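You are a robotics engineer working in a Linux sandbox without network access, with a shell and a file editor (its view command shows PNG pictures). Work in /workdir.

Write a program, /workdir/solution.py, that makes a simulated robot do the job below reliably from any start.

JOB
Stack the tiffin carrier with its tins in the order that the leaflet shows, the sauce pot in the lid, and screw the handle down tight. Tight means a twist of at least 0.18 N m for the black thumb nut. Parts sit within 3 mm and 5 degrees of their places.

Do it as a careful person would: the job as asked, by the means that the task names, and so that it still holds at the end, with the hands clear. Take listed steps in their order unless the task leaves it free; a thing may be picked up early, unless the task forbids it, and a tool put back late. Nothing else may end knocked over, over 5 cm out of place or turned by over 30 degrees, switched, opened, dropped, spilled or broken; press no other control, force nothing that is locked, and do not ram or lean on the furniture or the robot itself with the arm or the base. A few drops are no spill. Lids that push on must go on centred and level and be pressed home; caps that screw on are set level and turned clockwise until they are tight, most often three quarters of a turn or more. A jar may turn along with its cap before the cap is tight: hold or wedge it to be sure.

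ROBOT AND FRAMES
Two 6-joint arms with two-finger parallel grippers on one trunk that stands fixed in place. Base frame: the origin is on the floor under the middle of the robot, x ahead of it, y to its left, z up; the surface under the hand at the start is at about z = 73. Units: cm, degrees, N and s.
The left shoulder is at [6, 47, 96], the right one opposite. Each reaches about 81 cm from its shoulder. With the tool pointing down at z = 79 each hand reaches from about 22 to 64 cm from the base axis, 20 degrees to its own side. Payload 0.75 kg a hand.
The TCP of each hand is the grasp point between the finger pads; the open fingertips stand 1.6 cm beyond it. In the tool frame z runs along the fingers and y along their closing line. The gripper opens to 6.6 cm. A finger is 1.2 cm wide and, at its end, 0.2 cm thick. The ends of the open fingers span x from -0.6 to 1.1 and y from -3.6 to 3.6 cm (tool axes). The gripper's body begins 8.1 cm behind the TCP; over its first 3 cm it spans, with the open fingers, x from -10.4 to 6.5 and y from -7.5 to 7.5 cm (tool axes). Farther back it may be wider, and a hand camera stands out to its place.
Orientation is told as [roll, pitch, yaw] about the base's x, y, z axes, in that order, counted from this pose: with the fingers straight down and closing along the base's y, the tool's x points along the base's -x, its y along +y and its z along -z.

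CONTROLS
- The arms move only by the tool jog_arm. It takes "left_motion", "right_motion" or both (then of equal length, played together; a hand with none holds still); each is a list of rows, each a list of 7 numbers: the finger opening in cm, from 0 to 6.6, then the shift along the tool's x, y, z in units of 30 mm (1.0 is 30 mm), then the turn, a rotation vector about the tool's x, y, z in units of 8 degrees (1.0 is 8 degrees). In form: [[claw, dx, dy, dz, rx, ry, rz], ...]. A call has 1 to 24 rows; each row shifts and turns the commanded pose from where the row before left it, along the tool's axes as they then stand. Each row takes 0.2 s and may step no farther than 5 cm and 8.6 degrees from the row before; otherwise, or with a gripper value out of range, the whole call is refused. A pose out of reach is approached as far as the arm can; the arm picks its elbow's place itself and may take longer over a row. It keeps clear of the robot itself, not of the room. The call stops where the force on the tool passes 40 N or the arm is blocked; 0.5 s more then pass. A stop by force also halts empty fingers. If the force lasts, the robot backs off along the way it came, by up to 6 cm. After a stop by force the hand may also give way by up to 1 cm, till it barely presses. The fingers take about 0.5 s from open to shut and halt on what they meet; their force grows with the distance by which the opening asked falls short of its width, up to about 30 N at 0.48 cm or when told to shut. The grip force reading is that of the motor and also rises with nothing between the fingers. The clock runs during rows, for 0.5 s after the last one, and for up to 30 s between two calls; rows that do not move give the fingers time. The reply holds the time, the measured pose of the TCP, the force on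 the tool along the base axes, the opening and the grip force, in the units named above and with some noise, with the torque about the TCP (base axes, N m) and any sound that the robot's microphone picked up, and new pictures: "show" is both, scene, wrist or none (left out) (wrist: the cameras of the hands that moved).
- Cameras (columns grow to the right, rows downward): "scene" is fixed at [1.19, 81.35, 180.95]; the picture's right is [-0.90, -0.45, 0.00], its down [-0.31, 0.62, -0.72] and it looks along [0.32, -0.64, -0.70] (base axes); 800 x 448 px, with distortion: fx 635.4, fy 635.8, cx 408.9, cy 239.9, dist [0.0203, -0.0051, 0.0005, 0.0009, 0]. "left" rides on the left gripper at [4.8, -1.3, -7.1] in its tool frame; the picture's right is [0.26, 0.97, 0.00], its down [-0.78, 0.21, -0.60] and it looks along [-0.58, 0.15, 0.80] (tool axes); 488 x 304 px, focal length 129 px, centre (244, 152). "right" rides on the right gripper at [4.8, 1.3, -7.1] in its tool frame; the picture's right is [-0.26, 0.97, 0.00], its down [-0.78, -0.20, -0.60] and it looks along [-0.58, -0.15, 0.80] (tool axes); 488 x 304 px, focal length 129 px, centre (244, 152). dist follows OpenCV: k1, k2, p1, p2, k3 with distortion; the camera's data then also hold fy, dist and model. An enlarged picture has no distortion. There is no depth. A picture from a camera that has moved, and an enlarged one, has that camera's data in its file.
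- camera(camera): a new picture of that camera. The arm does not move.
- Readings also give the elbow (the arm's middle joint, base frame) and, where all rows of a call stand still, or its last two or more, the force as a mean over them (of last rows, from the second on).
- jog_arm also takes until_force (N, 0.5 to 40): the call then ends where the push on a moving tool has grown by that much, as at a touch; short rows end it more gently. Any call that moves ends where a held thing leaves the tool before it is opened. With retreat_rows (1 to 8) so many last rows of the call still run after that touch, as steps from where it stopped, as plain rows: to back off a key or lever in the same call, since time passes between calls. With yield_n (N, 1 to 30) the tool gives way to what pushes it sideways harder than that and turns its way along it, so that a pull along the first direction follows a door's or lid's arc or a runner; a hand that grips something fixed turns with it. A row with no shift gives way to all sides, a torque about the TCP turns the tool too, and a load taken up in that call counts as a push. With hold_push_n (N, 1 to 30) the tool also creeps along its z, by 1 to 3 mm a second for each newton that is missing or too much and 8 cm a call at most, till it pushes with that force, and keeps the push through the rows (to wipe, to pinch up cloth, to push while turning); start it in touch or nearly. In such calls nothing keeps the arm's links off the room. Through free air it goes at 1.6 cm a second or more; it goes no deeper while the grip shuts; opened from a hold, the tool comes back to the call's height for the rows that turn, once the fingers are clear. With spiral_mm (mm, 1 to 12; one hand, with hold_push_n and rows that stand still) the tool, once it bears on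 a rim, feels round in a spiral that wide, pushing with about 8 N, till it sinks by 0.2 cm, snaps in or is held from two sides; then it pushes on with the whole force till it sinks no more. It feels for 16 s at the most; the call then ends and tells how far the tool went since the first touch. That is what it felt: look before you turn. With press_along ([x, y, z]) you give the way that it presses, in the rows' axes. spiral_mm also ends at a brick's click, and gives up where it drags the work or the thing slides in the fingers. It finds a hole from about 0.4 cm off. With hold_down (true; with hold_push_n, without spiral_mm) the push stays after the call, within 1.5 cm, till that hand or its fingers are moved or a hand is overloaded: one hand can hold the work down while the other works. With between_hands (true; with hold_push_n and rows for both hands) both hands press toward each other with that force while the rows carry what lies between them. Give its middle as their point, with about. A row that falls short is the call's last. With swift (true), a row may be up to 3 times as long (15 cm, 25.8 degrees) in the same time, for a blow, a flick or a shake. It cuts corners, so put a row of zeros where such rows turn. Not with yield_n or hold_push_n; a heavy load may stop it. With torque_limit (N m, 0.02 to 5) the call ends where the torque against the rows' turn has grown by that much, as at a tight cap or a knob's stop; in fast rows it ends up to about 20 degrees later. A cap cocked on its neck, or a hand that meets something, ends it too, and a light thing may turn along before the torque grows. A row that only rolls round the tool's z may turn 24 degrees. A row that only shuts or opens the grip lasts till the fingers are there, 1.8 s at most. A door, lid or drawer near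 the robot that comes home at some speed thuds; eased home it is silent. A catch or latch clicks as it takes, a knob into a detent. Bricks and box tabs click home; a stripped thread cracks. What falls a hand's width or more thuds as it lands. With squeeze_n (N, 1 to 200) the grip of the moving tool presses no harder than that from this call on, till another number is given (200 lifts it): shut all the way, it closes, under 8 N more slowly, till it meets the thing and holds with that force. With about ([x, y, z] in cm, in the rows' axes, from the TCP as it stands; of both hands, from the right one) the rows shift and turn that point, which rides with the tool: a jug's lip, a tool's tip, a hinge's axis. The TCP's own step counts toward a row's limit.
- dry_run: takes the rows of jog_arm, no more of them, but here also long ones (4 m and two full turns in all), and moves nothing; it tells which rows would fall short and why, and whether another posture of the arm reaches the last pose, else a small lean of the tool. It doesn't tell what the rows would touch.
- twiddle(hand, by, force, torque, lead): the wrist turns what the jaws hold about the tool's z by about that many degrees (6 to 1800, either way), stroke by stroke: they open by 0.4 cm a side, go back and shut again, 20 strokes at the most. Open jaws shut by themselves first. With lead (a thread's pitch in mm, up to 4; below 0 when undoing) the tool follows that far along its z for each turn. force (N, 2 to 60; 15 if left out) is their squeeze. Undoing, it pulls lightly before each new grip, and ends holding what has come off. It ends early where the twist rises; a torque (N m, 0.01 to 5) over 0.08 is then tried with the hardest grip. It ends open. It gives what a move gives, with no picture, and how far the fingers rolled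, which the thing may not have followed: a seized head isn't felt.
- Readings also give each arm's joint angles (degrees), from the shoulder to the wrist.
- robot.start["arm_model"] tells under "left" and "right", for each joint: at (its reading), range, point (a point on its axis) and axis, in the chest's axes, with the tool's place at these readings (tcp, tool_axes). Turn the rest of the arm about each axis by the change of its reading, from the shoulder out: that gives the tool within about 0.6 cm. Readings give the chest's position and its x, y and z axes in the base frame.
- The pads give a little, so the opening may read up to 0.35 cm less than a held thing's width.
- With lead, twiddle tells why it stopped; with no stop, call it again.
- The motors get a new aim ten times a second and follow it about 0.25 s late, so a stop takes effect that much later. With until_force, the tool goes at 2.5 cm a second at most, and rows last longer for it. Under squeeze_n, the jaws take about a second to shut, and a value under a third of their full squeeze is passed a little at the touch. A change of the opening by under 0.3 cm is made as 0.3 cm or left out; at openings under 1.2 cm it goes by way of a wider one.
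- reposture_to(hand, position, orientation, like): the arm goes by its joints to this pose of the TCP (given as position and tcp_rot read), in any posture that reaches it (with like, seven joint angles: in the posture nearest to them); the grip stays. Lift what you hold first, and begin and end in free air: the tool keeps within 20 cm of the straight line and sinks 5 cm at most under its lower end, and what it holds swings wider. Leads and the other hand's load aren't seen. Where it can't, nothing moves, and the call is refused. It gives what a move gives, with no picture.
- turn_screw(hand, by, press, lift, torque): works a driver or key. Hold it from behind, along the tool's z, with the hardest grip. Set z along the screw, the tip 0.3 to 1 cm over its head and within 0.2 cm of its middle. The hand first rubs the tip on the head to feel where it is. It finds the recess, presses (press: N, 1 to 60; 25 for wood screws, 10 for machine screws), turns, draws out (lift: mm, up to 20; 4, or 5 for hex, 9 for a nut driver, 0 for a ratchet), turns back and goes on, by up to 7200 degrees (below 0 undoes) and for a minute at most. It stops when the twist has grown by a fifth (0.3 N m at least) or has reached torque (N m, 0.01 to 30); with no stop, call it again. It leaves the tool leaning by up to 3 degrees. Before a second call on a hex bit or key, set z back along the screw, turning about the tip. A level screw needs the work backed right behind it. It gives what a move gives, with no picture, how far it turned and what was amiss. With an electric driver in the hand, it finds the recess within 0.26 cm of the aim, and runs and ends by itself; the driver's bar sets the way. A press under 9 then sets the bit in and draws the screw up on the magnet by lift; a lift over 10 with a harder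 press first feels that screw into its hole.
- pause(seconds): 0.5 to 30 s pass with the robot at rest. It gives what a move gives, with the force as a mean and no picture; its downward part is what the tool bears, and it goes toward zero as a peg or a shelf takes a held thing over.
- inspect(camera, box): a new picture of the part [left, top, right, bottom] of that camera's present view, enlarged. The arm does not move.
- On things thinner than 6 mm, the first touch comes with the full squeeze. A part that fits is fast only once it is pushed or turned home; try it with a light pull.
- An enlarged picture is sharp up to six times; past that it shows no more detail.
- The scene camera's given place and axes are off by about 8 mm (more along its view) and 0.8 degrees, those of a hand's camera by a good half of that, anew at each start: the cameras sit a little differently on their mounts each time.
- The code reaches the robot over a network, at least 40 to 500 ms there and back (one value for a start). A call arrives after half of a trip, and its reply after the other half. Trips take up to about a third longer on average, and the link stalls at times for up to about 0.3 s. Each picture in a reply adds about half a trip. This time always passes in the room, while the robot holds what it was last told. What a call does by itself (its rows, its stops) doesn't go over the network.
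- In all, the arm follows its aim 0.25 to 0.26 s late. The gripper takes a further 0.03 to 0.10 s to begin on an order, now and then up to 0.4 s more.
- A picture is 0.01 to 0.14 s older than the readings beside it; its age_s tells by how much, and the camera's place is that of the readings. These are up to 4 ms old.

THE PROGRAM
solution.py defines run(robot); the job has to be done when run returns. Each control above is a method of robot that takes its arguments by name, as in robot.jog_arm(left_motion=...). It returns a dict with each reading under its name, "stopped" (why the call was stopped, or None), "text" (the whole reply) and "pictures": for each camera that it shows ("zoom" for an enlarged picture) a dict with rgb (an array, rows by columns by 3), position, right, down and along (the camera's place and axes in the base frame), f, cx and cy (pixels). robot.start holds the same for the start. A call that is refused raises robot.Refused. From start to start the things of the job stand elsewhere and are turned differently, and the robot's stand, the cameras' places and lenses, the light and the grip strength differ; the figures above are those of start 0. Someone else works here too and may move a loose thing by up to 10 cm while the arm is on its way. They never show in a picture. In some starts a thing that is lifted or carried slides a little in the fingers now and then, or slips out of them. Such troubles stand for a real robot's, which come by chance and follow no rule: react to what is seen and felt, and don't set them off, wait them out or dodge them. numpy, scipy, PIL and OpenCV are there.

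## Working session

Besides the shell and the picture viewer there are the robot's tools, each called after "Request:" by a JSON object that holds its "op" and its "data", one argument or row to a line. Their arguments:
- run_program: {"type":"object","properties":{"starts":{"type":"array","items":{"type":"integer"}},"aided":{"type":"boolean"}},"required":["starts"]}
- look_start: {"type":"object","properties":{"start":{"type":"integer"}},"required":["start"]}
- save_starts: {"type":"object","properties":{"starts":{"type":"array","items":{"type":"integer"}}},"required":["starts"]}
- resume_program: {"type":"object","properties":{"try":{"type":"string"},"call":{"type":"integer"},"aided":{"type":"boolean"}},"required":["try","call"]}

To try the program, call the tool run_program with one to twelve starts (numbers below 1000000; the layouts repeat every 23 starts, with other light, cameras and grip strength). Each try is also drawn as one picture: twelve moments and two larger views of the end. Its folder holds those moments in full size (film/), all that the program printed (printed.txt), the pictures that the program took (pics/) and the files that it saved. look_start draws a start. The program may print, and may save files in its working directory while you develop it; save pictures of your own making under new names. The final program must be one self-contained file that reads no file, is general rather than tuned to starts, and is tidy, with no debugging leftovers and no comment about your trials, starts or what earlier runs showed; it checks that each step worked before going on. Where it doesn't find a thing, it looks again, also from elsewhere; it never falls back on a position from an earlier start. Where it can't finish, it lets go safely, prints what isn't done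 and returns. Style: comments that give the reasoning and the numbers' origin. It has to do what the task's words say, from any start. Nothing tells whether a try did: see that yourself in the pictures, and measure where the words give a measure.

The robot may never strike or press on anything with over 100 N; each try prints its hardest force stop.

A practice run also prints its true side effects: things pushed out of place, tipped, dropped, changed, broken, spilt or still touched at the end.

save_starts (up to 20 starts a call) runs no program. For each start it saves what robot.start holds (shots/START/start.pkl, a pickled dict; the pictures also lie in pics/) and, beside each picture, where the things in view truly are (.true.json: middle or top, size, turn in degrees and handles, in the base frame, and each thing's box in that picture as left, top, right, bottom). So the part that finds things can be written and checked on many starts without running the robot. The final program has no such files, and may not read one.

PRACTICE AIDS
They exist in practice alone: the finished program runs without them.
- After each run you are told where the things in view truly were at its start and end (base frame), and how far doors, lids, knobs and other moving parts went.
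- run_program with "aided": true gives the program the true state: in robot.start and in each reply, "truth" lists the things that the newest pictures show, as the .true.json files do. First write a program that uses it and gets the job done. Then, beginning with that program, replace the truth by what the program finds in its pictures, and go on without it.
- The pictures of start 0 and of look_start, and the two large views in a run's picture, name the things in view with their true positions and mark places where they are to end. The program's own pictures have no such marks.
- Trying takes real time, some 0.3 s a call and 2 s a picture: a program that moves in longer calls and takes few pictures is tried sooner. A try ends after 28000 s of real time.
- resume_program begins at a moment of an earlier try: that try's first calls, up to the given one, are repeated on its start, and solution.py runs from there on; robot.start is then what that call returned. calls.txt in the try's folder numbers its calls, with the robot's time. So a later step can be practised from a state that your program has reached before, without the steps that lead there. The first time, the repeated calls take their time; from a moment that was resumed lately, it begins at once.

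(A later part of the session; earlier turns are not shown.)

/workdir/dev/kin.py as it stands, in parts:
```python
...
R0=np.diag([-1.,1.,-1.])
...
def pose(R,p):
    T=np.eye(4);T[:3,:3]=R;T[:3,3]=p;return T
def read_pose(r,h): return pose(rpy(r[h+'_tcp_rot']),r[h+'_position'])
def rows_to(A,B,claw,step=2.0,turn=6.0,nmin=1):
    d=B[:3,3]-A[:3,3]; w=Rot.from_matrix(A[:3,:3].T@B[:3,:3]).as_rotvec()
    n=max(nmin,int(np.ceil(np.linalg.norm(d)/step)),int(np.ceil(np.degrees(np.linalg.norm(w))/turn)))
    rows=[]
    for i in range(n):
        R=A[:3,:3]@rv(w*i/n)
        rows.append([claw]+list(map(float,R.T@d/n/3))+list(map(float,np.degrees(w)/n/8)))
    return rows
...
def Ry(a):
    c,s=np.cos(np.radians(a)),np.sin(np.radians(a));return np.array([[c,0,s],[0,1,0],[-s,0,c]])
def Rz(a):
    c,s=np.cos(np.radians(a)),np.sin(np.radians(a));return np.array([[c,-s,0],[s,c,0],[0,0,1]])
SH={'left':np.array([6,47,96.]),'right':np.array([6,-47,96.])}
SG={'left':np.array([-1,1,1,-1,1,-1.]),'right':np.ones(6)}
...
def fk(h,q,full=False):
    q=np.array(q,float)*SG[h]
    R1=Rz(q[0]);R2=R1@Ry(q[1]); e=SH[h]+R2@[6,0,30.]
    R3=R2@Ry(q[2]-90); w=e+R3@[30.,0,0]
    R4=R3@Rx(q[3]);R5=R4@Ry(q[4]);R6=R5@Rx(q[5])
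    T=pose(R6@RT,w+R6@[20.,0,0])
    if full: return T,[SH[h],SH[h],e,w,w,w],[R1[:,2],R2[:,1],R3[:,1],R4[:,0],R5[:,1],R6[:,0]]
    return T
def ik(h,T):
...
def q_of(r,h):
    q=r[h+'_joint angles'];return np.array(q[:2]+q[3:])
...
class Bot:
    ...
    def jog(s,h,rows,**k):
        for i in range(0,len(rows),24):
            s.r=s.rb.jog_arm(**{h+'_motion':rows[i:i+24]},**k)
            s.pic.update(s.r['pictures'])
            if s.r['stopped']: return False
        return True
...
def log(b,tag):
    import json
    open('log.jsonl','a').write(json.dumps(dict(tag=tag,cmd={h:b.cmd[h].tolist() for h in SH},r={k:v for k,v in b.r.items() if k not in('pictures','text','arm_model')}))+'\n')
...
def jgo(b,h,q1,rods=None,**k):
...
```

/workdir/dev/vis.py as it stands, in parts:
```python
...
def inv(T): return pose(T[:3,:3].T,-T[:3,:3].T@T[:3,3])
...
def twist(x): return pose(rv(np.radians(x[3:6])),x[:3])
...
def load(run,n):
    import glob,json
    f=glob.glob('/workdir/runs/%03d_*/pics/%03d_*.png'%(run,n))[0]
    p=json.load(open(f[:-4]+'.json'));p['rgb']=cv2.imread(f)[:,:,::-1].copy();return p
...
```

```bash
cd /workdir; cat dev/vis.py; cat dev/cal.py
```

```text
import numpy as np, cv2
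from kin import *
class Cyl:
    def __init__(s,r,z0,z1,x=0.,bore=0.,edges='tbsh'):
        s.r,s.z0,s.z1,s.x,s.bore,s.edges=r,z0,z1,x,bore,edges
    def samples(s,eye,n=None):
        P,D=[],[]
        for key,r,z in (('t',s.r,s.z1),('b',s.r,s.z0),('h',s.bore,s.z1),('u',s.bore,s.z0)):
            if key in s.edges and r>0:
                a=np.linspace(0,2*np.pi,n or int(24+22*r),endpoint=False)
                P.append(np.c_[s.x+r*np.cos(a),r*np.sin(a),np.full_like(a,z)]);D.append(np.c_[-np.sin(a),np.cos(a),0*a])
        d=np.hypot(eye[0]-s.x,eye[1])
        if 's' in s.edges:
            m=n//6 if n else int(3+(s.z1-s.z0)*5)
            z=s.z0+(np.arange(m)+.5)/m*(s.z1-s.z0)
            for sg in (1,-1):
                a=np.arctan2(eye[1],eye[0]-s.x)+sg*np.arccos(min(1,s.r/d))
                P.append(np.c_[np.full(m,s.x+s.r*np.cos(a)),np.full(m,s.r*np.sin(a)),z]);D.append(np.tile([0,0,1.],(m,1)))
        return P,D
    def hides(s,P,eye,g):
        d=eye-P;o=P-[s.x,0,0]
        lo,hi=slab(o[:,2],d[:,2],s.z0-g,s.z1+g)
        a,b=disc(o,d,s.r+g);lo=np.maximum(np.maximum(lo,a),0);hi=np.minimum(np.minimum(hi,b),1)
        hit=lo<hi
        if s.bore>g:
            a,b=disc(o,d,s.bore-g);hit&=(lo<a)|(hi>b)
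        return hit
    def holds(s,P,g):
        r=np.hypot(P[:,0]-s.x,P[:,1])
        return (r<s.r+g)&(r>s.bore-g)&(P[:,2]>s.z0-g)&(P[:,2]<s.z1+g)
def slab(o,d,a,b):
    d=np.where(np.abs(d)<1e-9,1e-9,d);t,u=(a-o)/d,(b-o)/d
    return np.minimum(t,u),np.maximum(t,u)
def disc(o,d,r):
    a=d[:,0]**2+d[:,1]**2+1e-12;b=o[:,0]*d[:,0]+o[:,1]*d[:,1];c=o[:,0]**2+o[:,1]**2-r*r
    q=b*b-a*c;w=np.sqrt(np.maximum(q,0))
    return np.where(q>0,(-b-w)/a,9.),np.where(q>0,(-b+w)/a,-9.)
class Box:
    def __init__(s,x,y,z,R=None,edges='xyz'):
        b=np.array([x,y,z],float);s.c=b.mean(1);s.h=np.abs(b[:,1]-b[:,0])/2;s.R=np.eye(3) if R is None else R;s.edges=edges
    def samples(s,eye,n=None):
        P,D=[],[]
        for k in range(3):
            if 'xyz'[k] not in s.edges: continue
            m=n//6 if n else int(2+min(s.h[k],10)*8);t=((np.arange(m)+.5)/m*2-1)
            for i in (1,-1):
                for j in (1,-1):
                    p=np.roll(np.c_[t,np.full(m,i),np.full(m,j)],k,1)*s.h
                    P.append(p@s.R.T+s.c);D.append(np.tile(s.R[:,k],(m,1)))
        return P,D
    def hides(s,P,eye,g):
        lo,hi=slab((P-s.c)@s.R,(eye-P)@s.R,-s.h-g,s.h+g)
        return np.maximum(lo.max(1),0)<np.minimum(hi.min(1),1)
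    def holds(s,P,g): return (np.abs((P-s.c)@s.R)<s.h+g).all(1)
def outline(solids,eye,n=None,keep=None):
    PP,DD,K=[],[],[]
    for s in solids:
        P,D=s.samples(eye,n)
        if not P: continue
        P,D=np.vstack(P),np.vstack(D);PP.append(P);DD.append(D)
        if keep is None:
            ok=np.ones(len(P),bool)
            for o in solids:
                ok&=~o.hides(P,eye,-0.012)
                if o is not s: ok&=~o.holds(P,0.02)
            K.append(ok)
    if keep is None: keep=np.concatenate(K)
    return np.vstack(PP)[keep],np.vstack(DD)[keep],keep
def inv(T): return pose(T[:3,:3].T,-T[:3,:3].T@T[:3,3])
def apply(T,P): return P@T[:3,:3].T+T[:3,3]
class Pic:
    def __init__(s,p):
        s.rgb=p['rgb'];s.f=p['f'];s.c=np.array([p['cx'],p['cy']]);s.C=cam_pose(p);s.H,s.W=s.rgb.shape[:2]
        s.img=cv2.GaussianBlur(np.sqrt(s.rgb.astype(np.float32)+8)*16,(0,0),0.8)
    def px(s,Xc): return s.c-0.5+s.f*Xc[:,:2]/np.maximum(Xc[:,2:],1e-3)
    def image(s,M,P,D):
        X=apply(M,P);u=s.px(X);t=s.px(X+0.01*D@M[:3,:3].T)-u
        t/=np.linalg.norm(t,axis=1,keepdims=True)+1e-12
        ok=(X[:,2]>1)&(u[:,0]>3)&(u[:,1]>3)&(u[:,0]<s.W-4)&(u[:,1]<s.H-4)
        return u,np.c_[-t[:,1],t[:,0]],ok
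    def search(s,u,n,reach):
        k=np.arange(-reach-2,reach+2.1,0.5,dtype=np.float32)
        t=np.c_[n[:,1],-n[:,0]];prof=0
        for o in (-1.2,0,1.2):
            g=(u+o*t)[:,None,:]+k[None,:,None]*n[:,None,:]
            prof=prof+cv2.remap(s.img,g.astype(np.float32),None,cv2.INTER_LINEAR,borderMode=cv2.BORDER_REPLICATE)/3
        g=np.linalg.norm(prof[:,2:]-prof[:,:-2],axis=2);k=k[1:-1]
        pk=(g[:,1:-1]>=g[:,:-2])&(g[:,1:-1]>g[:,2:]);m=g[:,1:-1];k=k[1:-1]
        sc=pk*m/(m+12)*np.exp(-.5*(k/(0.6*reach))**2)
        i=sc.argmax(1);r=np.arange(len(u));a,b,c=g[r,i],g[r,i+1],g[r,i+2]
        d=k[i]+0.25*(a-c)/np.minimum(a-2*b+c,-1e-6)
        return d,np.where(pk[r,i]&(b>2.5),b/(b+10),0)
    def slide(s,u,n,reach,shrink=2):
        im=cv2.resize(s.img,None,fx=1/shrink,fy=1/shrink,interpolation=cv2.INTER_AREA)
        gx,gy=cv2.Sobel(im,-1,1,0)/8,cv2.Sobel(im,-1,0,1)/8
        a,b,c=(gx*gx).sum(2),(gx*gy).sum(2),(gy*gy).sum(2);R=int(reach/shrink);maps=[]
        for t in np.arange(12)*np.pi/12:
            cs,sn=np.cos(t),np.sin(t);on=a*cs*cs+2*b*cs*sn+c*sn*sn
            m=np.maximum(np.sqrt(np.maximum(on,0))-1.5*np.sqrt(np.maximum(a+c-on,0)),0);m=m/(m+6)
            maps.append(cv2.copyMakeBorder(cv2.GaussianBlur(m.astype(np.float32),(0,0),1.0),R,R+2,R,R+2,cv2.BORDER_CONSTANT,value=0.05))
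        bins=np.round(np.arctan2(n[:,1],n[:,0])/np.pi*12).astype(int)%12
        v=np.round((u+.5)/shrink-.5).astype(int);S=np.zeros((2*R+1,2*R+1),np.float32)
        for (x,y),k in zip(v,bins): S+=maps[k][y:y+2*R+1,x:x+2*R+1]
        y,x=np.unravel_index(S.argmax(),S.shape)
        return np.array([x-R,y-R])*shrink,S.max()/len(u)
def twist(x): return pose(rv(np.radians(x[3:6])),x[:3])
def aim(pic,u,du):
    "turn of the camera frame that moves pixel u by du"
    a=np.r_[u-pic.c,pic.f];b=np.r_[u+du-pic.c,pic.f];a/=np.linalg.norm(a);b/=np.linalg.norm(b)
    return pose(rv(np.cross(a,b)),[0,0,0])
def load(run,n):
    import glob,json
    f=glob.glob('/workdir/runs/%03d_*/pics/%03d_*.png'%(run,n))[0]
    p=json.load(open(f[:-4]+'.json'));p['rgb']=cv2.imread(f)[:,:,::-1].copy();return p
def draw(pic,u,k=2,im=None,col=(0,255,255)):
    if im is None: im=cv2.resize(pic.rgb[:,:,::-1],None,fx=k,fy=k,interpolation=cv2.INTER_CUBIC)
    for x,y in u: cv2.circle(im,(int(((x+.5)*k-.5)*8),int(((y+.5)*k-.5)*8)),8,col,-1,cv2.LINE_AA,3)
    return im
def sheet(ims,nc,path='/workdir/pics/a.png',w=None):
    if w: ims=[cv2.resize(i,(w,int(i.shape[0]*w/i.shape[1])),interpolation=cv2.INTER_AREA) for i in ims]
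    H=max(i.shape[0] for i in ims);W=max(i.shape[1] for i in ims)
    o=np.zeros((H*((len(ims)+nc-1)//nc),W*nc,3),np.uint8)
    for i,a in enumerate(ims): o[i//nc*H:i//nc*H+a.shape[0],i%nc*W:i%nc*W+a.shape[1]]=a
    cv2.imwrite(path,o)
def ears(z0,z1,x0=5.4,e='x'):
    return [o for s in (1,-1) for o in (Cyl(1.095,z0,z1,x=7.4*s,bore=.368),Box((s*x0,s*6.8),(-.695,.695),(z0,z1),edges=e))]
def _handle():
    S=[Box((-3.1,3.1),(-.82,.82),(3.85,5.0))]+ears(0,.41,4.65)
    for s in (1,-1):
        a=np.array([4.62,.2]);b=np.array([2.87,4.2]);m=(a+b)/2;L=np.linalg.norm(a-b)/2
        S.append(Box((s*m[0]-L,s*m[0]+L),(-.69,.69),(m[1]-.2,m[1]+.2),R=Ry(s*np.degrees(np.arctan2(b[1]-a[1],a[0]-b[0]))),edges='x'))
    return S
SHAPES=dict(tin=[Cyl(5.49,.2,3.6,bore=5.2,edges='tbs'),Cyl(5.25,0,2.0,edges='')]+ears(2.28,3.3),
 lid=[Cyl(5.59,.12,.42),Cyl(2.6,.3,1.6,bore=2.27,edges='tsh')]+ears(.13,.9,5.42,'xy'),
 handle=_handle(),nut=[Cyl(1.3,.6,2.,bore=.32),Cyl(.78,0,.7,edges='bs')],
 pot=[Cyl(2.2,0,2.6,edges='bs'),Cyl(2.23,2.09,2.6,edges='tb'),Cyl(2.13,1,2.7,edges='t')],
 frame=[Cyl(5.6,.4,.8,edges='t'),Box((-8.5,8.5),(-1.1,1.1),(.4,.8),edges='xy')]+[Cyl(.3,.7,18.5,x=s*7.4,edges='ts') for s in (1,-1)],
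 board=[Box((-44,44),(-17,17),(0,.8),edges='xy')])
def truth_things(things):
    out=[]
    for t in things:
        k=[k for k in ('tin','lid','handle','nut','pot','frame','board') if t['name'].endswith(k)]
        if k: out.append((k[0],pose(Rz(t['yaw']),t['centre'][:2]+[t['centre'][2]-t['size'][2]/2])))
    return out
def darkmask(pic):
    m=(cv2.blur(pic.rgb,(3,3)).max(2)<55).astype(np.uint8)
    m=cv2.morphologyEx(m,cv2.MORPH_OPEN,np.ones((3,3),np.uint8))
    n,lab,st,_=cv2.connectedComponentsWithStats(m)
    return cv2.dilate((st[:,4]>1500)[lab].astype(np.uint8)*m,np.ones((9,9),np.uint8))>0
def world_edges(things,eye):
    PP,DD=[],[]
    for k,T in things:
        P,D,_=outline(SHAPES[k],apply(inv(T),eye));P=apply(T,P);D=D@T[:3,:3].T;ok=np.ones(len(P),bool)
        for k2,T2 in things:
            if T2 is T or k2=='board': continue
            for s in SHAPES[k2]: ok&=~s.hides(apply(inv(T2),P),apply(inv(T2),eye),0.)
        PP.append(P[ok]);DD.append(D[ok])
    return np.vstack(PP),np.vstack(DD)
def fit_camera(pic,things,C):
    mask=darkmask(pic);P,D=world_edges(things,C[:3,3])
    def vis(C):
        u,n,ok=pic.image(inv(C),P,D);i=np.where(ok)[0];i=i[~mask[u[i,1].astype(int),u[i,0].astype(int)]]
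        _,j=np.unique((u[i]//2).astype(int),axis=0,return_index=True);i=i[j]
        return i,u[i],n[i]
    best=(0,)
    for rx in np.arange(-4,4.1,2):
      for ry in np.arange(-4,4.1,2):
        for rz in np.arange(-4,4.1,2):
            C1=C@twist(np.array([0,0,0,rx,ry,rz]));i,u,n=vis(C1);d,w=pic.search(u,n,3);sc=(w*np.exp(-d*d/8)).mean()
            if sc>best[0]: best=(sc,C1)
    C=best[1]
    for reach in (6,6,5,4,3,3,2,2,2,2):
        i,u,n=vis(C);d,w=pic.search(u,n,reach);X=apply(inv(C),P[i])
        a=np.c_[n,-(n*X[:,:2]).sum(1)/X[:,2]]*pic.f/X[:,2:]
        J=-np.c_[a,np.cross(X,a)*np.pi/180];x=np.zeros(6)
        for _ in range(4):
            W=w/(1+((d-J@x)/(reach/6))**2);x=np.linalg.solve((J.T*W)@J+np.eye(6)*1,(J.T*W)@d)
        C=C@twist(x)
    i,u,n=vis(C)
    return C,((np.abs(d)<.6)&(w>0)).mean(),u,np.linalg.inv((J.T*W)@J)
from vis import *
import json,glob,pickle,sys
np.set_printoptions(precision=2,suppress=True,linewidth=200)
run=int(sys.argv[1]);d=glob.glob('/workdir/runs/%03d_*'%run)[0];st=int(d.split('start')[-1])
things=truth_things(json.load(open(f'/workdir/shots/{st%23}/pics/000_scene.true.json'))['things'])
L=[json.loads(l) for l in open(d+'/log.jsonl')];L=[l for l in L if l['tag']=='cal']
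fs=[f for f in sorted(glob.glob(d+'/pics/*.png')) if 'zoom' not in f and '/000' not in f]
out=[];ims=[]
for f,l in zip(fs,L):
    h=f.split('_')[-1][:-4];pic=Pic(load(run,int(f.split('/')[-1][:3])))
    C,q,u,cov=fit_camera(pic,things,pic.C);ims.append(draw(pic,u,1.5));Tr=pic.C@inv(MOUNT[h]);Tt=C@inv(MOUNT[h])
    print(h,'%.2f'%q,ik(h,Tr).round(0),'tcp err',Tt[:3,3]-Tr[:3,3],'rot',np.degrees(Rot.from_matrix(Tt[:3,:3]@Tr[:3,:3].T).as_rotvec()))
    out.append(dict(h=h,C=C,Cr=pic.C,q=q,r=l['r'],cov=cov,cmd=l['cmd'][h]))
pickle.dump(out,open(f'cal{run}.pkl','wb'));sheet(ims[:4]+ims[-2:],2)
```

View /workdir/start0/pics/000_scene.png

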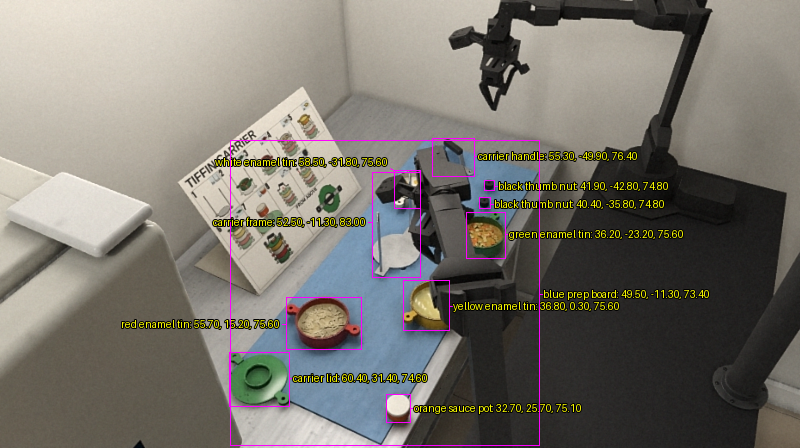

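```bash
cd /workdir/dev; cat > em.py <<'E'
from vis import *
import pickle,sys
from scipy.optimize import least_squares
np.set_printoptions(precision=2,suppress=True,linewidth=200)
D=pickle.load(open('cal%s.pkl'%sys.argv[1],'rb'))
def axes(h,q):
    T,P,A=fk(h,q,True);return T,np.array(P),np.array(A)
def grav(h,q):
    T,P,A=axes(h,q)
    ms=[(1,(P[1]+P[2])/2,0.8),(2,(P[2]*.6+P[3]*.4),0.9),(4,P[3]*.55+T[:3,3]*.45,0.9)]
    g=np.zeros(6)
    for k,c,m in ms:
        for j in range(k+1): g[j]+=A[j]@np.cross(c-P[j],[0,0,-m*.0981])
    return g
for h in ('right','left'):
    d=[x for x in D if x['h']==h]
    Q=[]
    for x in d:
        q=ik(h,read_pose(x['r'],h));Q.append(q)
    G=np.array([grav(h,q) for q in Q]);print(G.mean(0),G.std(0))
    qc=np.array([ik(h,np.array(x['cmd'])) for x in d]);E=(qc-np.array(Q))*SG[h]
    def model(p,i,use):
        q=Q[i]*SG[h];dq=p[:6]+use[0]*p[6:12]*G[i]+use[1]*p[24:30]*np.sign(E[i])+use[3]*p[30:36]*(q-(np.array(Q)*SG[h]).mean(0))/50
        T=fk(h,(q+dq)*SG[h]);B=pose(np.eye(3),SH[h]);T=B@twist(use[2]*p[18:24])@inv(B)@T
        return T@inv(fk(h,Q[i]))@d[i]['Cr']@twist(p[12:18])
    def err(p,use):
        o=[]
        for i,x in enumerate(d):
            M=inv(x['C'])@model(p,i,use);o.append(np.r_[M[:3,3],np.degrees(Rot.from_matrix(M[:3,:3]).as_rotvec())])
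        return np.array(o)
    for use in [(0,0,0,0),(1,0,0,0),(1,1,0,0),(1,0,1,0),(1,0,0,1),(1,1,1,1)]:
        f=lambda p:np.r_[(err(p,use)/np.r_[[.05]*3,[.15]*3]).ravel(),p/np.r_[[2]*12,[.5]*3,[1]*3,[1]*6,[.5]*6,[1]*6]]
        s=least_squares(f,np.zeros(36),loss='soft_l1');p=s.x
        print(h,use,'rms',err(p,use).std(0),'\n  off',p[:6],'sag',p[6:12],'mount',p[12:18],'\n  base',p[18:24],'bl',p[24:30],'gain',p[30:])
E
python em.py 7
```

```text
[ 0.    6.56  3.44 -0.05  0.05  0.  ] [0.   1.37 0.2  0.18 0.12 0.  ]
right (0, 0, 0, 0) rms [0.05 0.12 0.05 0.2  0.07 0.11] 
  off [ 0.19  0.37 -0.42 -0.67  0.44  1.96] sag [ 0. -0.  0.  0.  0. -0.] mount [ 0.18  0.01 -0.34  0.1  -0.05  0.23] 
  base [0. 0. 0. 0. 0. 0.] bl [0. 0. 0. 0. 0. 0.] gain [0. 0. 0. 0. 0. 0.]
right (1, 0, 0, 0) rms [0.04 0.12 0.05 0.19 0.08 0.11] 
  off [ 0.2   0.32  0.   -0.67  0.46  1.96] sag [-0.    0.01 -0.13  0.06  0.28 -0.  ] mount [ 0.19 -0.   -0.33  0.09 -0.05  0.25] 
  base [0. 0. 0. 0. 0. 0.] bl [0. 0. 0. 0. 0. 0.] gain [0. 0. 0. 0. 0. 0.]
right (1, 1, 0, 0) rms [0.04 0.12 0.04 0.2  0.08 0.1 ] 
  off [ 0.2   0.33 -0.01 -0.64  0.48  1.95] sag [-0.    0.01 -0.13  0.02  0.25 -0.  ] mount [ 0.19 -0.01 -0.33  0.1  -0.05  0.25] 
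  base [ 0. -0. -0.  0. -0. -0.] bl [ 0.    0.04  0.02 -0.03  0.   -0.02] gain [0. 0. 0. 0. 0. 0.]
right (1, 0, 1, 0) rms [0.03 0.13 0.05 0.18 0.07 0.09] 
  off [ 0.24 -0.16  0.08 -0.7   0.46  2.01] sag [-0.    0.01 -0.1  -0.09  0.19 -0.  ] mount [ 0.21  0.01 -0.37  0.03 -0.12  0.26] 
  base [ 0.13 -0.02 -0.06 -0.16  0.31  0.06] bl [0. 0. 0. 0. 0. 0.] gain [0. 0. 0. 0. 0. 0.]
right (1, 0, 0, 1) rms [0.04 0.12 0.05 0.19 0.09 0.1 ] 
  off [ 0.19 -0.11 -0.27 -0.67  0.47  1.94] sag [ 0.    0.08 -0.06 -0.04  0.69 -0.  ] mount [ 0.19 -0.01 -0.33  0.08 -0.07  0.25] 
  base [-0.  0. -0. -0. -0.  0.] bl [-0.  0.  0. -0. -0.  0.] gain [-0.1  -0.17  0.22 -0.11  0.3  -0.03]
right (1, 1, 1, 1) rms [0.03 0.13 0.05 0.18 0.07 0.08] 
  off [ 0.24  0.02 -0.34 -0.66  0.44  2.  ] sag [ 0.    0.    0.01 -0.04  0.29  0.  ] mount [ 0.21 -0.02 -0.34  0.03 -0.12  0.26] 
  base [ 0.12 -0.04  0.01 -0.12  0.22  0.06] bl [ 0.    0.04  0.02 -0.02  0.01 -0.02] gain [-0.03  0.07  0.1  -0.03  0.09 -0.01]
[0.   8.09 3.61 0.03 0.04 0.  ] [0.   0.65 0.14 0.23 0.09 0.  ]
left (0, 0, 0, 0) rms [0.08 0.08 0.05 0.09 0.08 0.11] 
  off [-0.08 -0.55  0.7  -0.82 -1.16 -1.62] sag [-0.  0.  0. -0.  0. -0.] mount [ 0.01  0.51  0.27  0.46  0.08 -0.1 ] 
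  base [0. 0. 0. 0. 0. 0.] bl [0. 0. 0. 0. 0. 0.] gain [0. 0. 0. 0. 0. 0.]
left (1, 0, 0, 0) rms [0.07 0.07 0.05 0.1  0.08 0.12] 
  off [-0.09 -0.99  0.79 -0.83 -1.15 -1.62] sag [ 0.    0.05 -0.02  0.4   0.16 -0.  ] mount [ 0.01  0.51  0.29  0.41  0.09 -0.11] 
  base [0. 0. 0. 0. 0. 0.] bl [0. 0. 0. 0. 0. 0.] gain [0. 0. 0. 0. 0. 0.]
left (1, 1, 0, 0) rms [0.07 0.08 0.04 0.1  0.09 0.11] 
  off [-0.07 -1.07  0.87 -0.77 -1.16 -1.6 ] sag [-0.    0.06 -0.04  0.4   0.1   0.  ] mount [ 0.01  0.51  0.28  0.41  0.09 -0.11] 
  base [-0.  0.  0.  0. -0.  0.] bl [ 0.02 -0.02 -0.01 -0.06 -0.01  0.02] gain [0. 0. 0. 0. 0. 0.]
left (1, 0, 1, 0) rms [0.03 0.05 0.03 0.07 0.06 0.06] 
  off [ 0.17  0.33  0.05 -0.89 -1.   -1.21] sag [-0.   -0.   -0.07  0.09  0.11  0.  ] mount [ 0.03  0.55  0.33  0.49  0.08 -0.26] 
  base [-0.47  0.08  0.16 -0.02 -0.16  0.04] bl [0. 0. 0. 0. 0. 0.] gain [0. 0. 0. 0. 0. 0.]
left (1, 0, 0, 1) rms [0.06 0.06 0.04 0.1  0.08 0.11] 
  off [-0.08 -0.77  1.47 -0.82 -1.07 -1.57] sag [ 0.    0.01 -0.19  0.5   0.22 -0.  ] mount [-0.    0.49  0.39  0.41  0.11 -0.15] 
  base [ 0.  0.  0. -0.  0.  0.] bl [-0.  0.  0.  0.  0. -0.] gain [ 0.32  0.2  -0.06  0.1  -0.03  0.05]
left (1, 1, 1, 1) rms [0.03 0.04 0.03 0.06 0.07 0.05] 
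  off [ 0.18  0.61 -1.09 -0.92 -0.97 -1.17] sag [0.   0.01 0.13 0.17 0.22 0.  ] mount [ 0.03  0.55  0.34  0.48  0.1  -0.26] 
  base [-0.57  0.18  0.28 -0.02 -0.17  0.05] bl [ 0.01 -0.    0.01  0.02 -0.    0.03] gain [-0.13  0.08  0.28  0.    0.17 -0.03]
```

```bash
cd /workdir; python - <<'E'
import pickle,json
d=pickle.load(open('shots/5/start.pkl','rb'))
print(d.keys())
for h in('left','right'):
    print(json.dumps(d['arm_model'][h])[:1500])
print(json.dumps(json.load(open('shots/5/pics/000_scene.true.json')))[:2500])
E
cat dev/kin.py > solution.py; cat >> solution.py <<'E'
def run(robot):
    b=Bot(robot);h='right'
    np.set_printoptions(precision=2,suppress=True,linewidth=200)
    T=pose(Rz(40)@Ry(-25)@R0,[44,-14,100]);q=ik(h,T);print(q)
    jgo(b,h,q)
    def rep(tag):
        M=read_pose(b.r,h);w=np.degrees(Rot.from_matrix(M[:3,:3]@T[:3,:3].T).as_rotvec())
        print(tag,b.r['time'],'mm',(M[:3,3]-T[:3,3])*10,'deg',w,'dq',ik(h,M)-q,np.array(q_of(b.r,h))-q,b.r[h+'_ft_force']);log(b,tag)
    def seq(Q,**k):
        Ts=[b.cmd[h]]+[fk(h,x) for x in Q]
        b.jog(h,[rows_to(a,c,b.claw[h],4.9,8.5)[0] for a,c in zip(Ts,Ts[1:])],**k);b.cmd[h]=Ts[-1]
    for i in range(8): seq([q]);rep('still')
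    for i in range(4): b.r=robot.pause(seconds=3);rep('pause')
    U=T.copy();U[2,3]+=1.5;qu=ik(h,U)
    for i in range(8):
        seq([qu]*3+[qu+(q-qu)*t for t in (.25,.5,.75,1,1)]);rep('updown')
    A=np.array([.6,1.6,1.6,2,2,2])
    for i in range(8):
        seq([q+A,q+A,q+A,q+A*.5,q,q]);rep('oneside')
    for i in range(6):
        seq([q-A,q-A,q-A,q-A*.5,q,q]);rep('otherside')
    for i in range(8):
        seq([q+A*(-1)**(k//2)*(1-k/23) for k in range(24)]);rep('dither2')
    for i in range(8):
        seq([q+A*(-1)**(k)*(1-k/23) for k in range(24)]);rep('dither1')
    c=q.copy()
    for i in range(16):
        seq([c]);rep('integ');c=c+0.7*(q-ik(h,read_pose(b.r,h)))
E
```

```text
dict_keys(['stopped', 'text', 'time', 'left_position', 'left_tcp_rot', 'left_ft_force', 'left_ft_torque', 'left_finger_gap', 'left_grip_force', 'left_joint angles', 'left_elbow', 'right_position', 'right_tcp_rot', 'right_ft_force', 'right_ft_torque', 'right_finger_gap', 'right_grip_force', 'right_joint angles', 'right_elbow', 'chest position', 'chest axes', 'pictures', 'arm_model'])
{"at": [58.36, 47.44, 0.0, 35.83, 0.06, 97.86, 58.03], "range": [[-175.0, 175.0], [-104.0, 70.0], [0.0, 0.0], [2.0, 178.0], [-175.0, 175.0], [-105.0, 126.0], [-175.0, 175.0]], "point": [[6.0, 47.0, -4.81], [6.0, 47.0, 0.0], [6.0, 47.0, 0.0], [19.7, 24.76, 15.9], [30.12, 7.85, 18.25], [35.33, -0.61, 19.42], [35.22, -0.44, 8.95]], "axis": [[0.0, 0.0, -1.0], [0.8514, 0.5246, 0.0], [0.0, 0.0, 0.0], [0.8514, 0.5246, 0.0], [-0.521, 0.8455, -0.1172], [0.8514, 0.5245, -0.001], [0.0112, -0.0162, 0.9998]], "slides": [false, false, false, false, false, false, false], "tcp": [35.12, -0.28, -0.55], "tool_axes": [[-0.9999, 0.0051, 0.0105], [0.0052, 0.9999, 0.0162], [-0.0104, 0.0162, -0.9998]]}
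{"at": [15.44, 0.59, 0.0, 91.14, 0.0, 89.02, 15.26], "range": [[-175.0, 175.0], [-104.0, 70.0], [0.0, 0.0], [2.0, 178.0], [-175.0, 175.0], [-105.0, 126.0], [-175.0, 175.0]], "point": [[6.0, -47.0, -4.8], [6.0, -47.0, 0.0], [6.0, -47.0, 0.0], [12.04, -45.33, 29.94], [31.31, -40.01, 29.33], [40.94, -37.35, 29.03], [40.81, -37.39, 18.56]], "axis": [[0.0, 0.0, 1.0], [-0.2662, 0.9639, 0.0], [0.0, 0.0, 0.0], [-0.2662, 0.9639, 0.0], [0.9635, 0.2661, -0.0301], [-0.2662, 0.9639, 0.0], [-0.0125, -0.0034, -0.9999]], "slides": [false, false, false, false, false, false, false], "tcp": [40.7, -37.42, 9.06], "tool_axes": [[-0.9999, -0.0023, 0.0117], [-0.0023, 1.0, -0.0034], [-0.0117, -0.0034, -0.9999]]}
{"time_s": 0.0, "things": [{"name": "green enamel tin", "centre": [38.0, -26.8, 75.6], "size": [17.0, 11.0, 3.6], "yaw": -90.0, "tilt": 0, "foot_top_z": [73.8, 77.4], "box": [449, 177, 482, 220]}, {"name": "red enamel tin", "centre": [53.5, 14.2, 75.6], "size": [17.0, 11.0, 3.6], "yaw": -90.0, "tilt": 0, "foot_top_z": [73.8, 77.4], "box": [301, 258, 350, 312]}, {"name": "white enamel tin", "centre": [53.5, -26.8, 75.6], "size": [17.0, 11.0, 3.6], "yaw": -90.0, "tilt": 0, "foot_top_z": [73.8, 77.4], "box": [389, 169, 423, 200]}, {"name": "yellow enamel tin", "centre": [32.9, 17.9, 75.6], "size": [17.0, 11.0, 3.6], "yaw": 98.0, "tilt": 0, "foot_top_z": [73.8, 77.4], "box": [370, 300, 422, 366]}, {"name": "carrier lid", "centre": [51.8, 36.0, 74.6], "size": [17.0, 11.2, 1.6], "yaw": -157.0, "tilt": 0, "foot_top_z": [73.8, 75.4], "box": [237, 343, 317, 391]}, {"name": "orange sauce pot", "centre": [37.8, 34.1, 75.1], "size": [4.4, 4.4, 2.7], "yaw": -163.0, "tilt": 0, "foot_top_z": [73.8, 76.5], "box": [325, 372, 348, 397]}, {"name": "carrier handle", "centre": [51.4, -48.8, 76.4], "size": [17.0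, 2.2, 5.2], "yaw": -21.0, "tilt": 0, "foot_top_z": [73.8, 79.0], "box": [442, 125, 472, 159]}, {"name": "black thumb nut", "centre": [37.8, -45.9, 74.8], "size": [2.6, 2.6, 2.0], "yaw": 65.0, "tilt": 0, "foot_top_z": [73.8, 75.8], "box": [485, 156, 494, 167]}, {"name": "black thumb nut", "centre": [32.9, -45.1, 74.8], "size": [2.6, 2.6, 2.0], "yaw": -177.0, "tilt": 0, "foot_top_z": [73.8, 75.8], "box": [499, 163, 510, 174]}, {"name": "carrier frame", "centre": [47.5, -6.3, 83.0], "size": [17.0, 11.2, 18.5], "yaw": -90.0, "tilt": 0, "foot_top_z": [73.8, 92.3], "box": [369, 170, 414, 267]}, {"name": "blue prep board", "centre": [44.5, -6.3, 73.4], "size": [88.0, 34.0, 0.8], "yaw": -90.0, "tilt": 0, "foot_top_z": [73.0, 73.8], "box": [236, 140, 529, 426]}, {"name": "tiffin leaflet", "centre": [74.8, -8.6, 86.3], "size": [42.0, 19.3, 26.5], "yaw": -91.0, "tilt": 0, "foot_top_z": [73.0, 99.5], "box": [217, 74, 378, 270]}]}
```

Request:
{"op": "run_program", "data": {
  "starts": [5],
  "aided": true
}}

```text
start 5: the program ran to its end; ended at 169 s after 67 calls; force stops 0; side effects: none; picture: runs/008_start5/film.png
truly, at the start (base frame, cm): green enamel tin middle [38.0, -26.8, 75.6], turned -90.0 degrees; red enamel tin middle [53.5, 14.2, 75.6], turned -90.0 degrees; white enamel tin middle [53.5, -26.8, 75.6], turned -90.0 degrees; yellow enamel tin middle [32.9, 17.9, 75.6], turned 98.0 degrees; carrier lid middle [51.8, 36.0, 74.6], turned -157.0 degrees; orange sauce pot middle [37.8, 34.1, 75.1], turned -163.0 degrees; carrier handle middle [51.4, -48.8, 76.4], turned -21.0 degrees; black thumb nut middle [37.8, -45.9, 74.8], turned 65.0 degrees; black thumb nut middle [32.9, -45.1, 74.8], turned -177.0 degrees; carrier frame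 middle [47.5, -6.3, 83.0], turned -90.0 degrees; blue prep board middle [44.5, -6.3, 73.4], turned -90.0 degrees; tiffin leaflet middle [74.8, -8.6, 86.3], turned -91.0 degrees
truly, at the end (base frame, cm): green enamel tin middle [38.0, -26.8, 75.6], turned -90.0 degrees; red enamel tin middle [53.5, 14.2, 75.6], turned -90.0 degrees; white enamel tin middle [53.5, -26.8, 75.6], turned -90.0 degrees; yellow enamel tin middle [32.9, 17.9, 75.6], turned 98.0 degrees; carrier lid middle [51.8, 36.0, 74.6], turned -157.0 degrees; orange sauce pot middle [37.8, 34.1, 75.1], turned -163.0 degrees; carrier handle middle [51.4, -48.8, 76.4], turned -21.0 degrees; black thumb nut middle [37.8, -45.9, 74.8], turned 65.0 degrees; black thumb nut middle [32.9, -45.1, 74.8], turned -177.0 degrees; carrier frame middle [47.5, -6.3, 83.0], turned -90.0 degrees; blue prep board middle [44.5, -6.3, 73.4], turned -90.0 degrees; tiffin leaflet middle [74.8, -8.6, 86.3], turned -91.0 degrees
57 52.37 26.9  33.9 ] [25.43  6.   19.41 52.41 26.98 33.88] [-0.1, -0.9, 0.6]
integ 157.4 mm [-357.8   22.2  -80.8] deg [-22.19  72.02 -18.62] dq [22.13  5.92 19.53 44.72 30.28 29.84] [22.13  6.   19.41 44.71 30.28 29.78] [1.0, 2.0, -2.6]
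integ 158.2 mm [-342.3  -11.1  -74.8] deg [-25.84  68.76 -10.78] dq [19.73  3.71 20.73 38.26 35.1  22.89] [19.73  3.8  20.61 38.31 35.08 22.88] [2.1, 5.1, -1.7]
integ 159.1 mm [-339.7  -34.2  -65.7] deg [-27.49  67.09  -2.85] dq [18.95  1.06 22.46 34.84 38.12 16.  ] [19.03  1.1  22.41 34.91 38.18 15.98] [2.9, 4.7, -1.7]
integ 159.9 mm [-338.1  -42.   -55.2] deg [-26.46  64.91   5.29] dq [19.01 -1.3  22.65 32.98 39.45  9.41] [19.03 -1.1  22.51 33.01 39.48  9.38] [2.5, 3.2, -2.3]
integ 160.8 mm [-333.8  -38.4  -49.2] deg [-24.16  61.37  10.32] dq [19.48 -2.96 21.84 31.53 38.44  5.67] [19.43 -2.8  21.81 31.61 38.48  5.58] [-0.2, -0.7, -2.3]
integ 161.6 mm [-313.2  -20.5  -45.2] deg [-19.75  55.41  12.31] dq [18.93 -3.41 18.56 29.42 35.27  3.92] [18.93 -3.3  18.61 29.51 35.18  3.78] [0.4, 0.8, -3.3]
integ 162.6 mm [-287.    -8.3  -46.1] deg [-16.17  49.54  10.6 ] dq [17.55 -3.69 16.59 26.69 31.12  4.38] [17.53 -3.6  16.51 26.71 31.08  4.28] [-1.1, -0.8, -3.1]
integ 163.4 mm [-258.    -4.8  -51.2] deg [-14.22  44.12   5.39] dq [15.79 -3.89 15.84 22.96 26.87  7.69] [15.83 -3.7  15.71 22.91 26.88  7.58] [1.3, 0.2, -3.4]
integ 164.3 mm [-229.7   -8.1  -54.7] deg [-13.73  39.57  -1.52] dq [14.02 -3.97 15.15 18.58 24.12 13.07] [14.03 -3.8  15.11 18.61 24.08 12.98] [-0.9, -0.7, -2.9]
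integ 165.1 mm [-204.8  -23.5  -58.5] deg [-15.08  36.82  -7.94] dq [11.54 -4.   15.16 14.33 23.71 17.43] [11.53 -3.8  15.01 14.31 23.78 17.38] [0.3, -1.5, 1.0]
integ 166.0 mm [-194.8  -45.6  -64.4] deg [-19.    37.32 -10.3 ] dq [ 9.32 -3.36 15.69 11.75 26.31 17.8 ] [ 9.33 -3.2  15.61 11.81 26.38 17.78] [0.3, 0.5, 1.5]
integ 166.8 mm [-197.1  -74.   -68.9] deg [-24.59  41.69  -8.77] dq [ 6.67 -2.31 16.76 11.09 31.8  13.85] [ 6.73 -2.2  16.61 11.11 31.88 13.78] [0.5, -0.8, 1.9]
integ 167.7 mm [-199.9  -97.2  -67.8] deg [-29.83  46.38  -5.98] dq [ 4.53 -0.91 16.76 10.32 37.88  9.39] [ 4.53 -0.9  16.71 10.31 37.88  9.28] [0.8, 0.1, 1.7]
integ 168.6 mm [-201.7 -119.7  -64.5] deg [-34.82  50.89  -2.39] dq [ 2.62  0.44 16.78  8.86 43.65  4.44] [ 2.63  0.5  16.81  8.91 43.68  4.38] [-2.7, -3.5, 0.0]
integ 169.4 mm [-192.5 -143.5  -58.2] deg [-40.94  54.82   2.28] dq [ 0.4   2.96 14.94  5.09 50.39 -1.88] [ 0.43  3.   14.91  5.11 50.38 -1.92] [-3.7, -3.1, -0.1]
```

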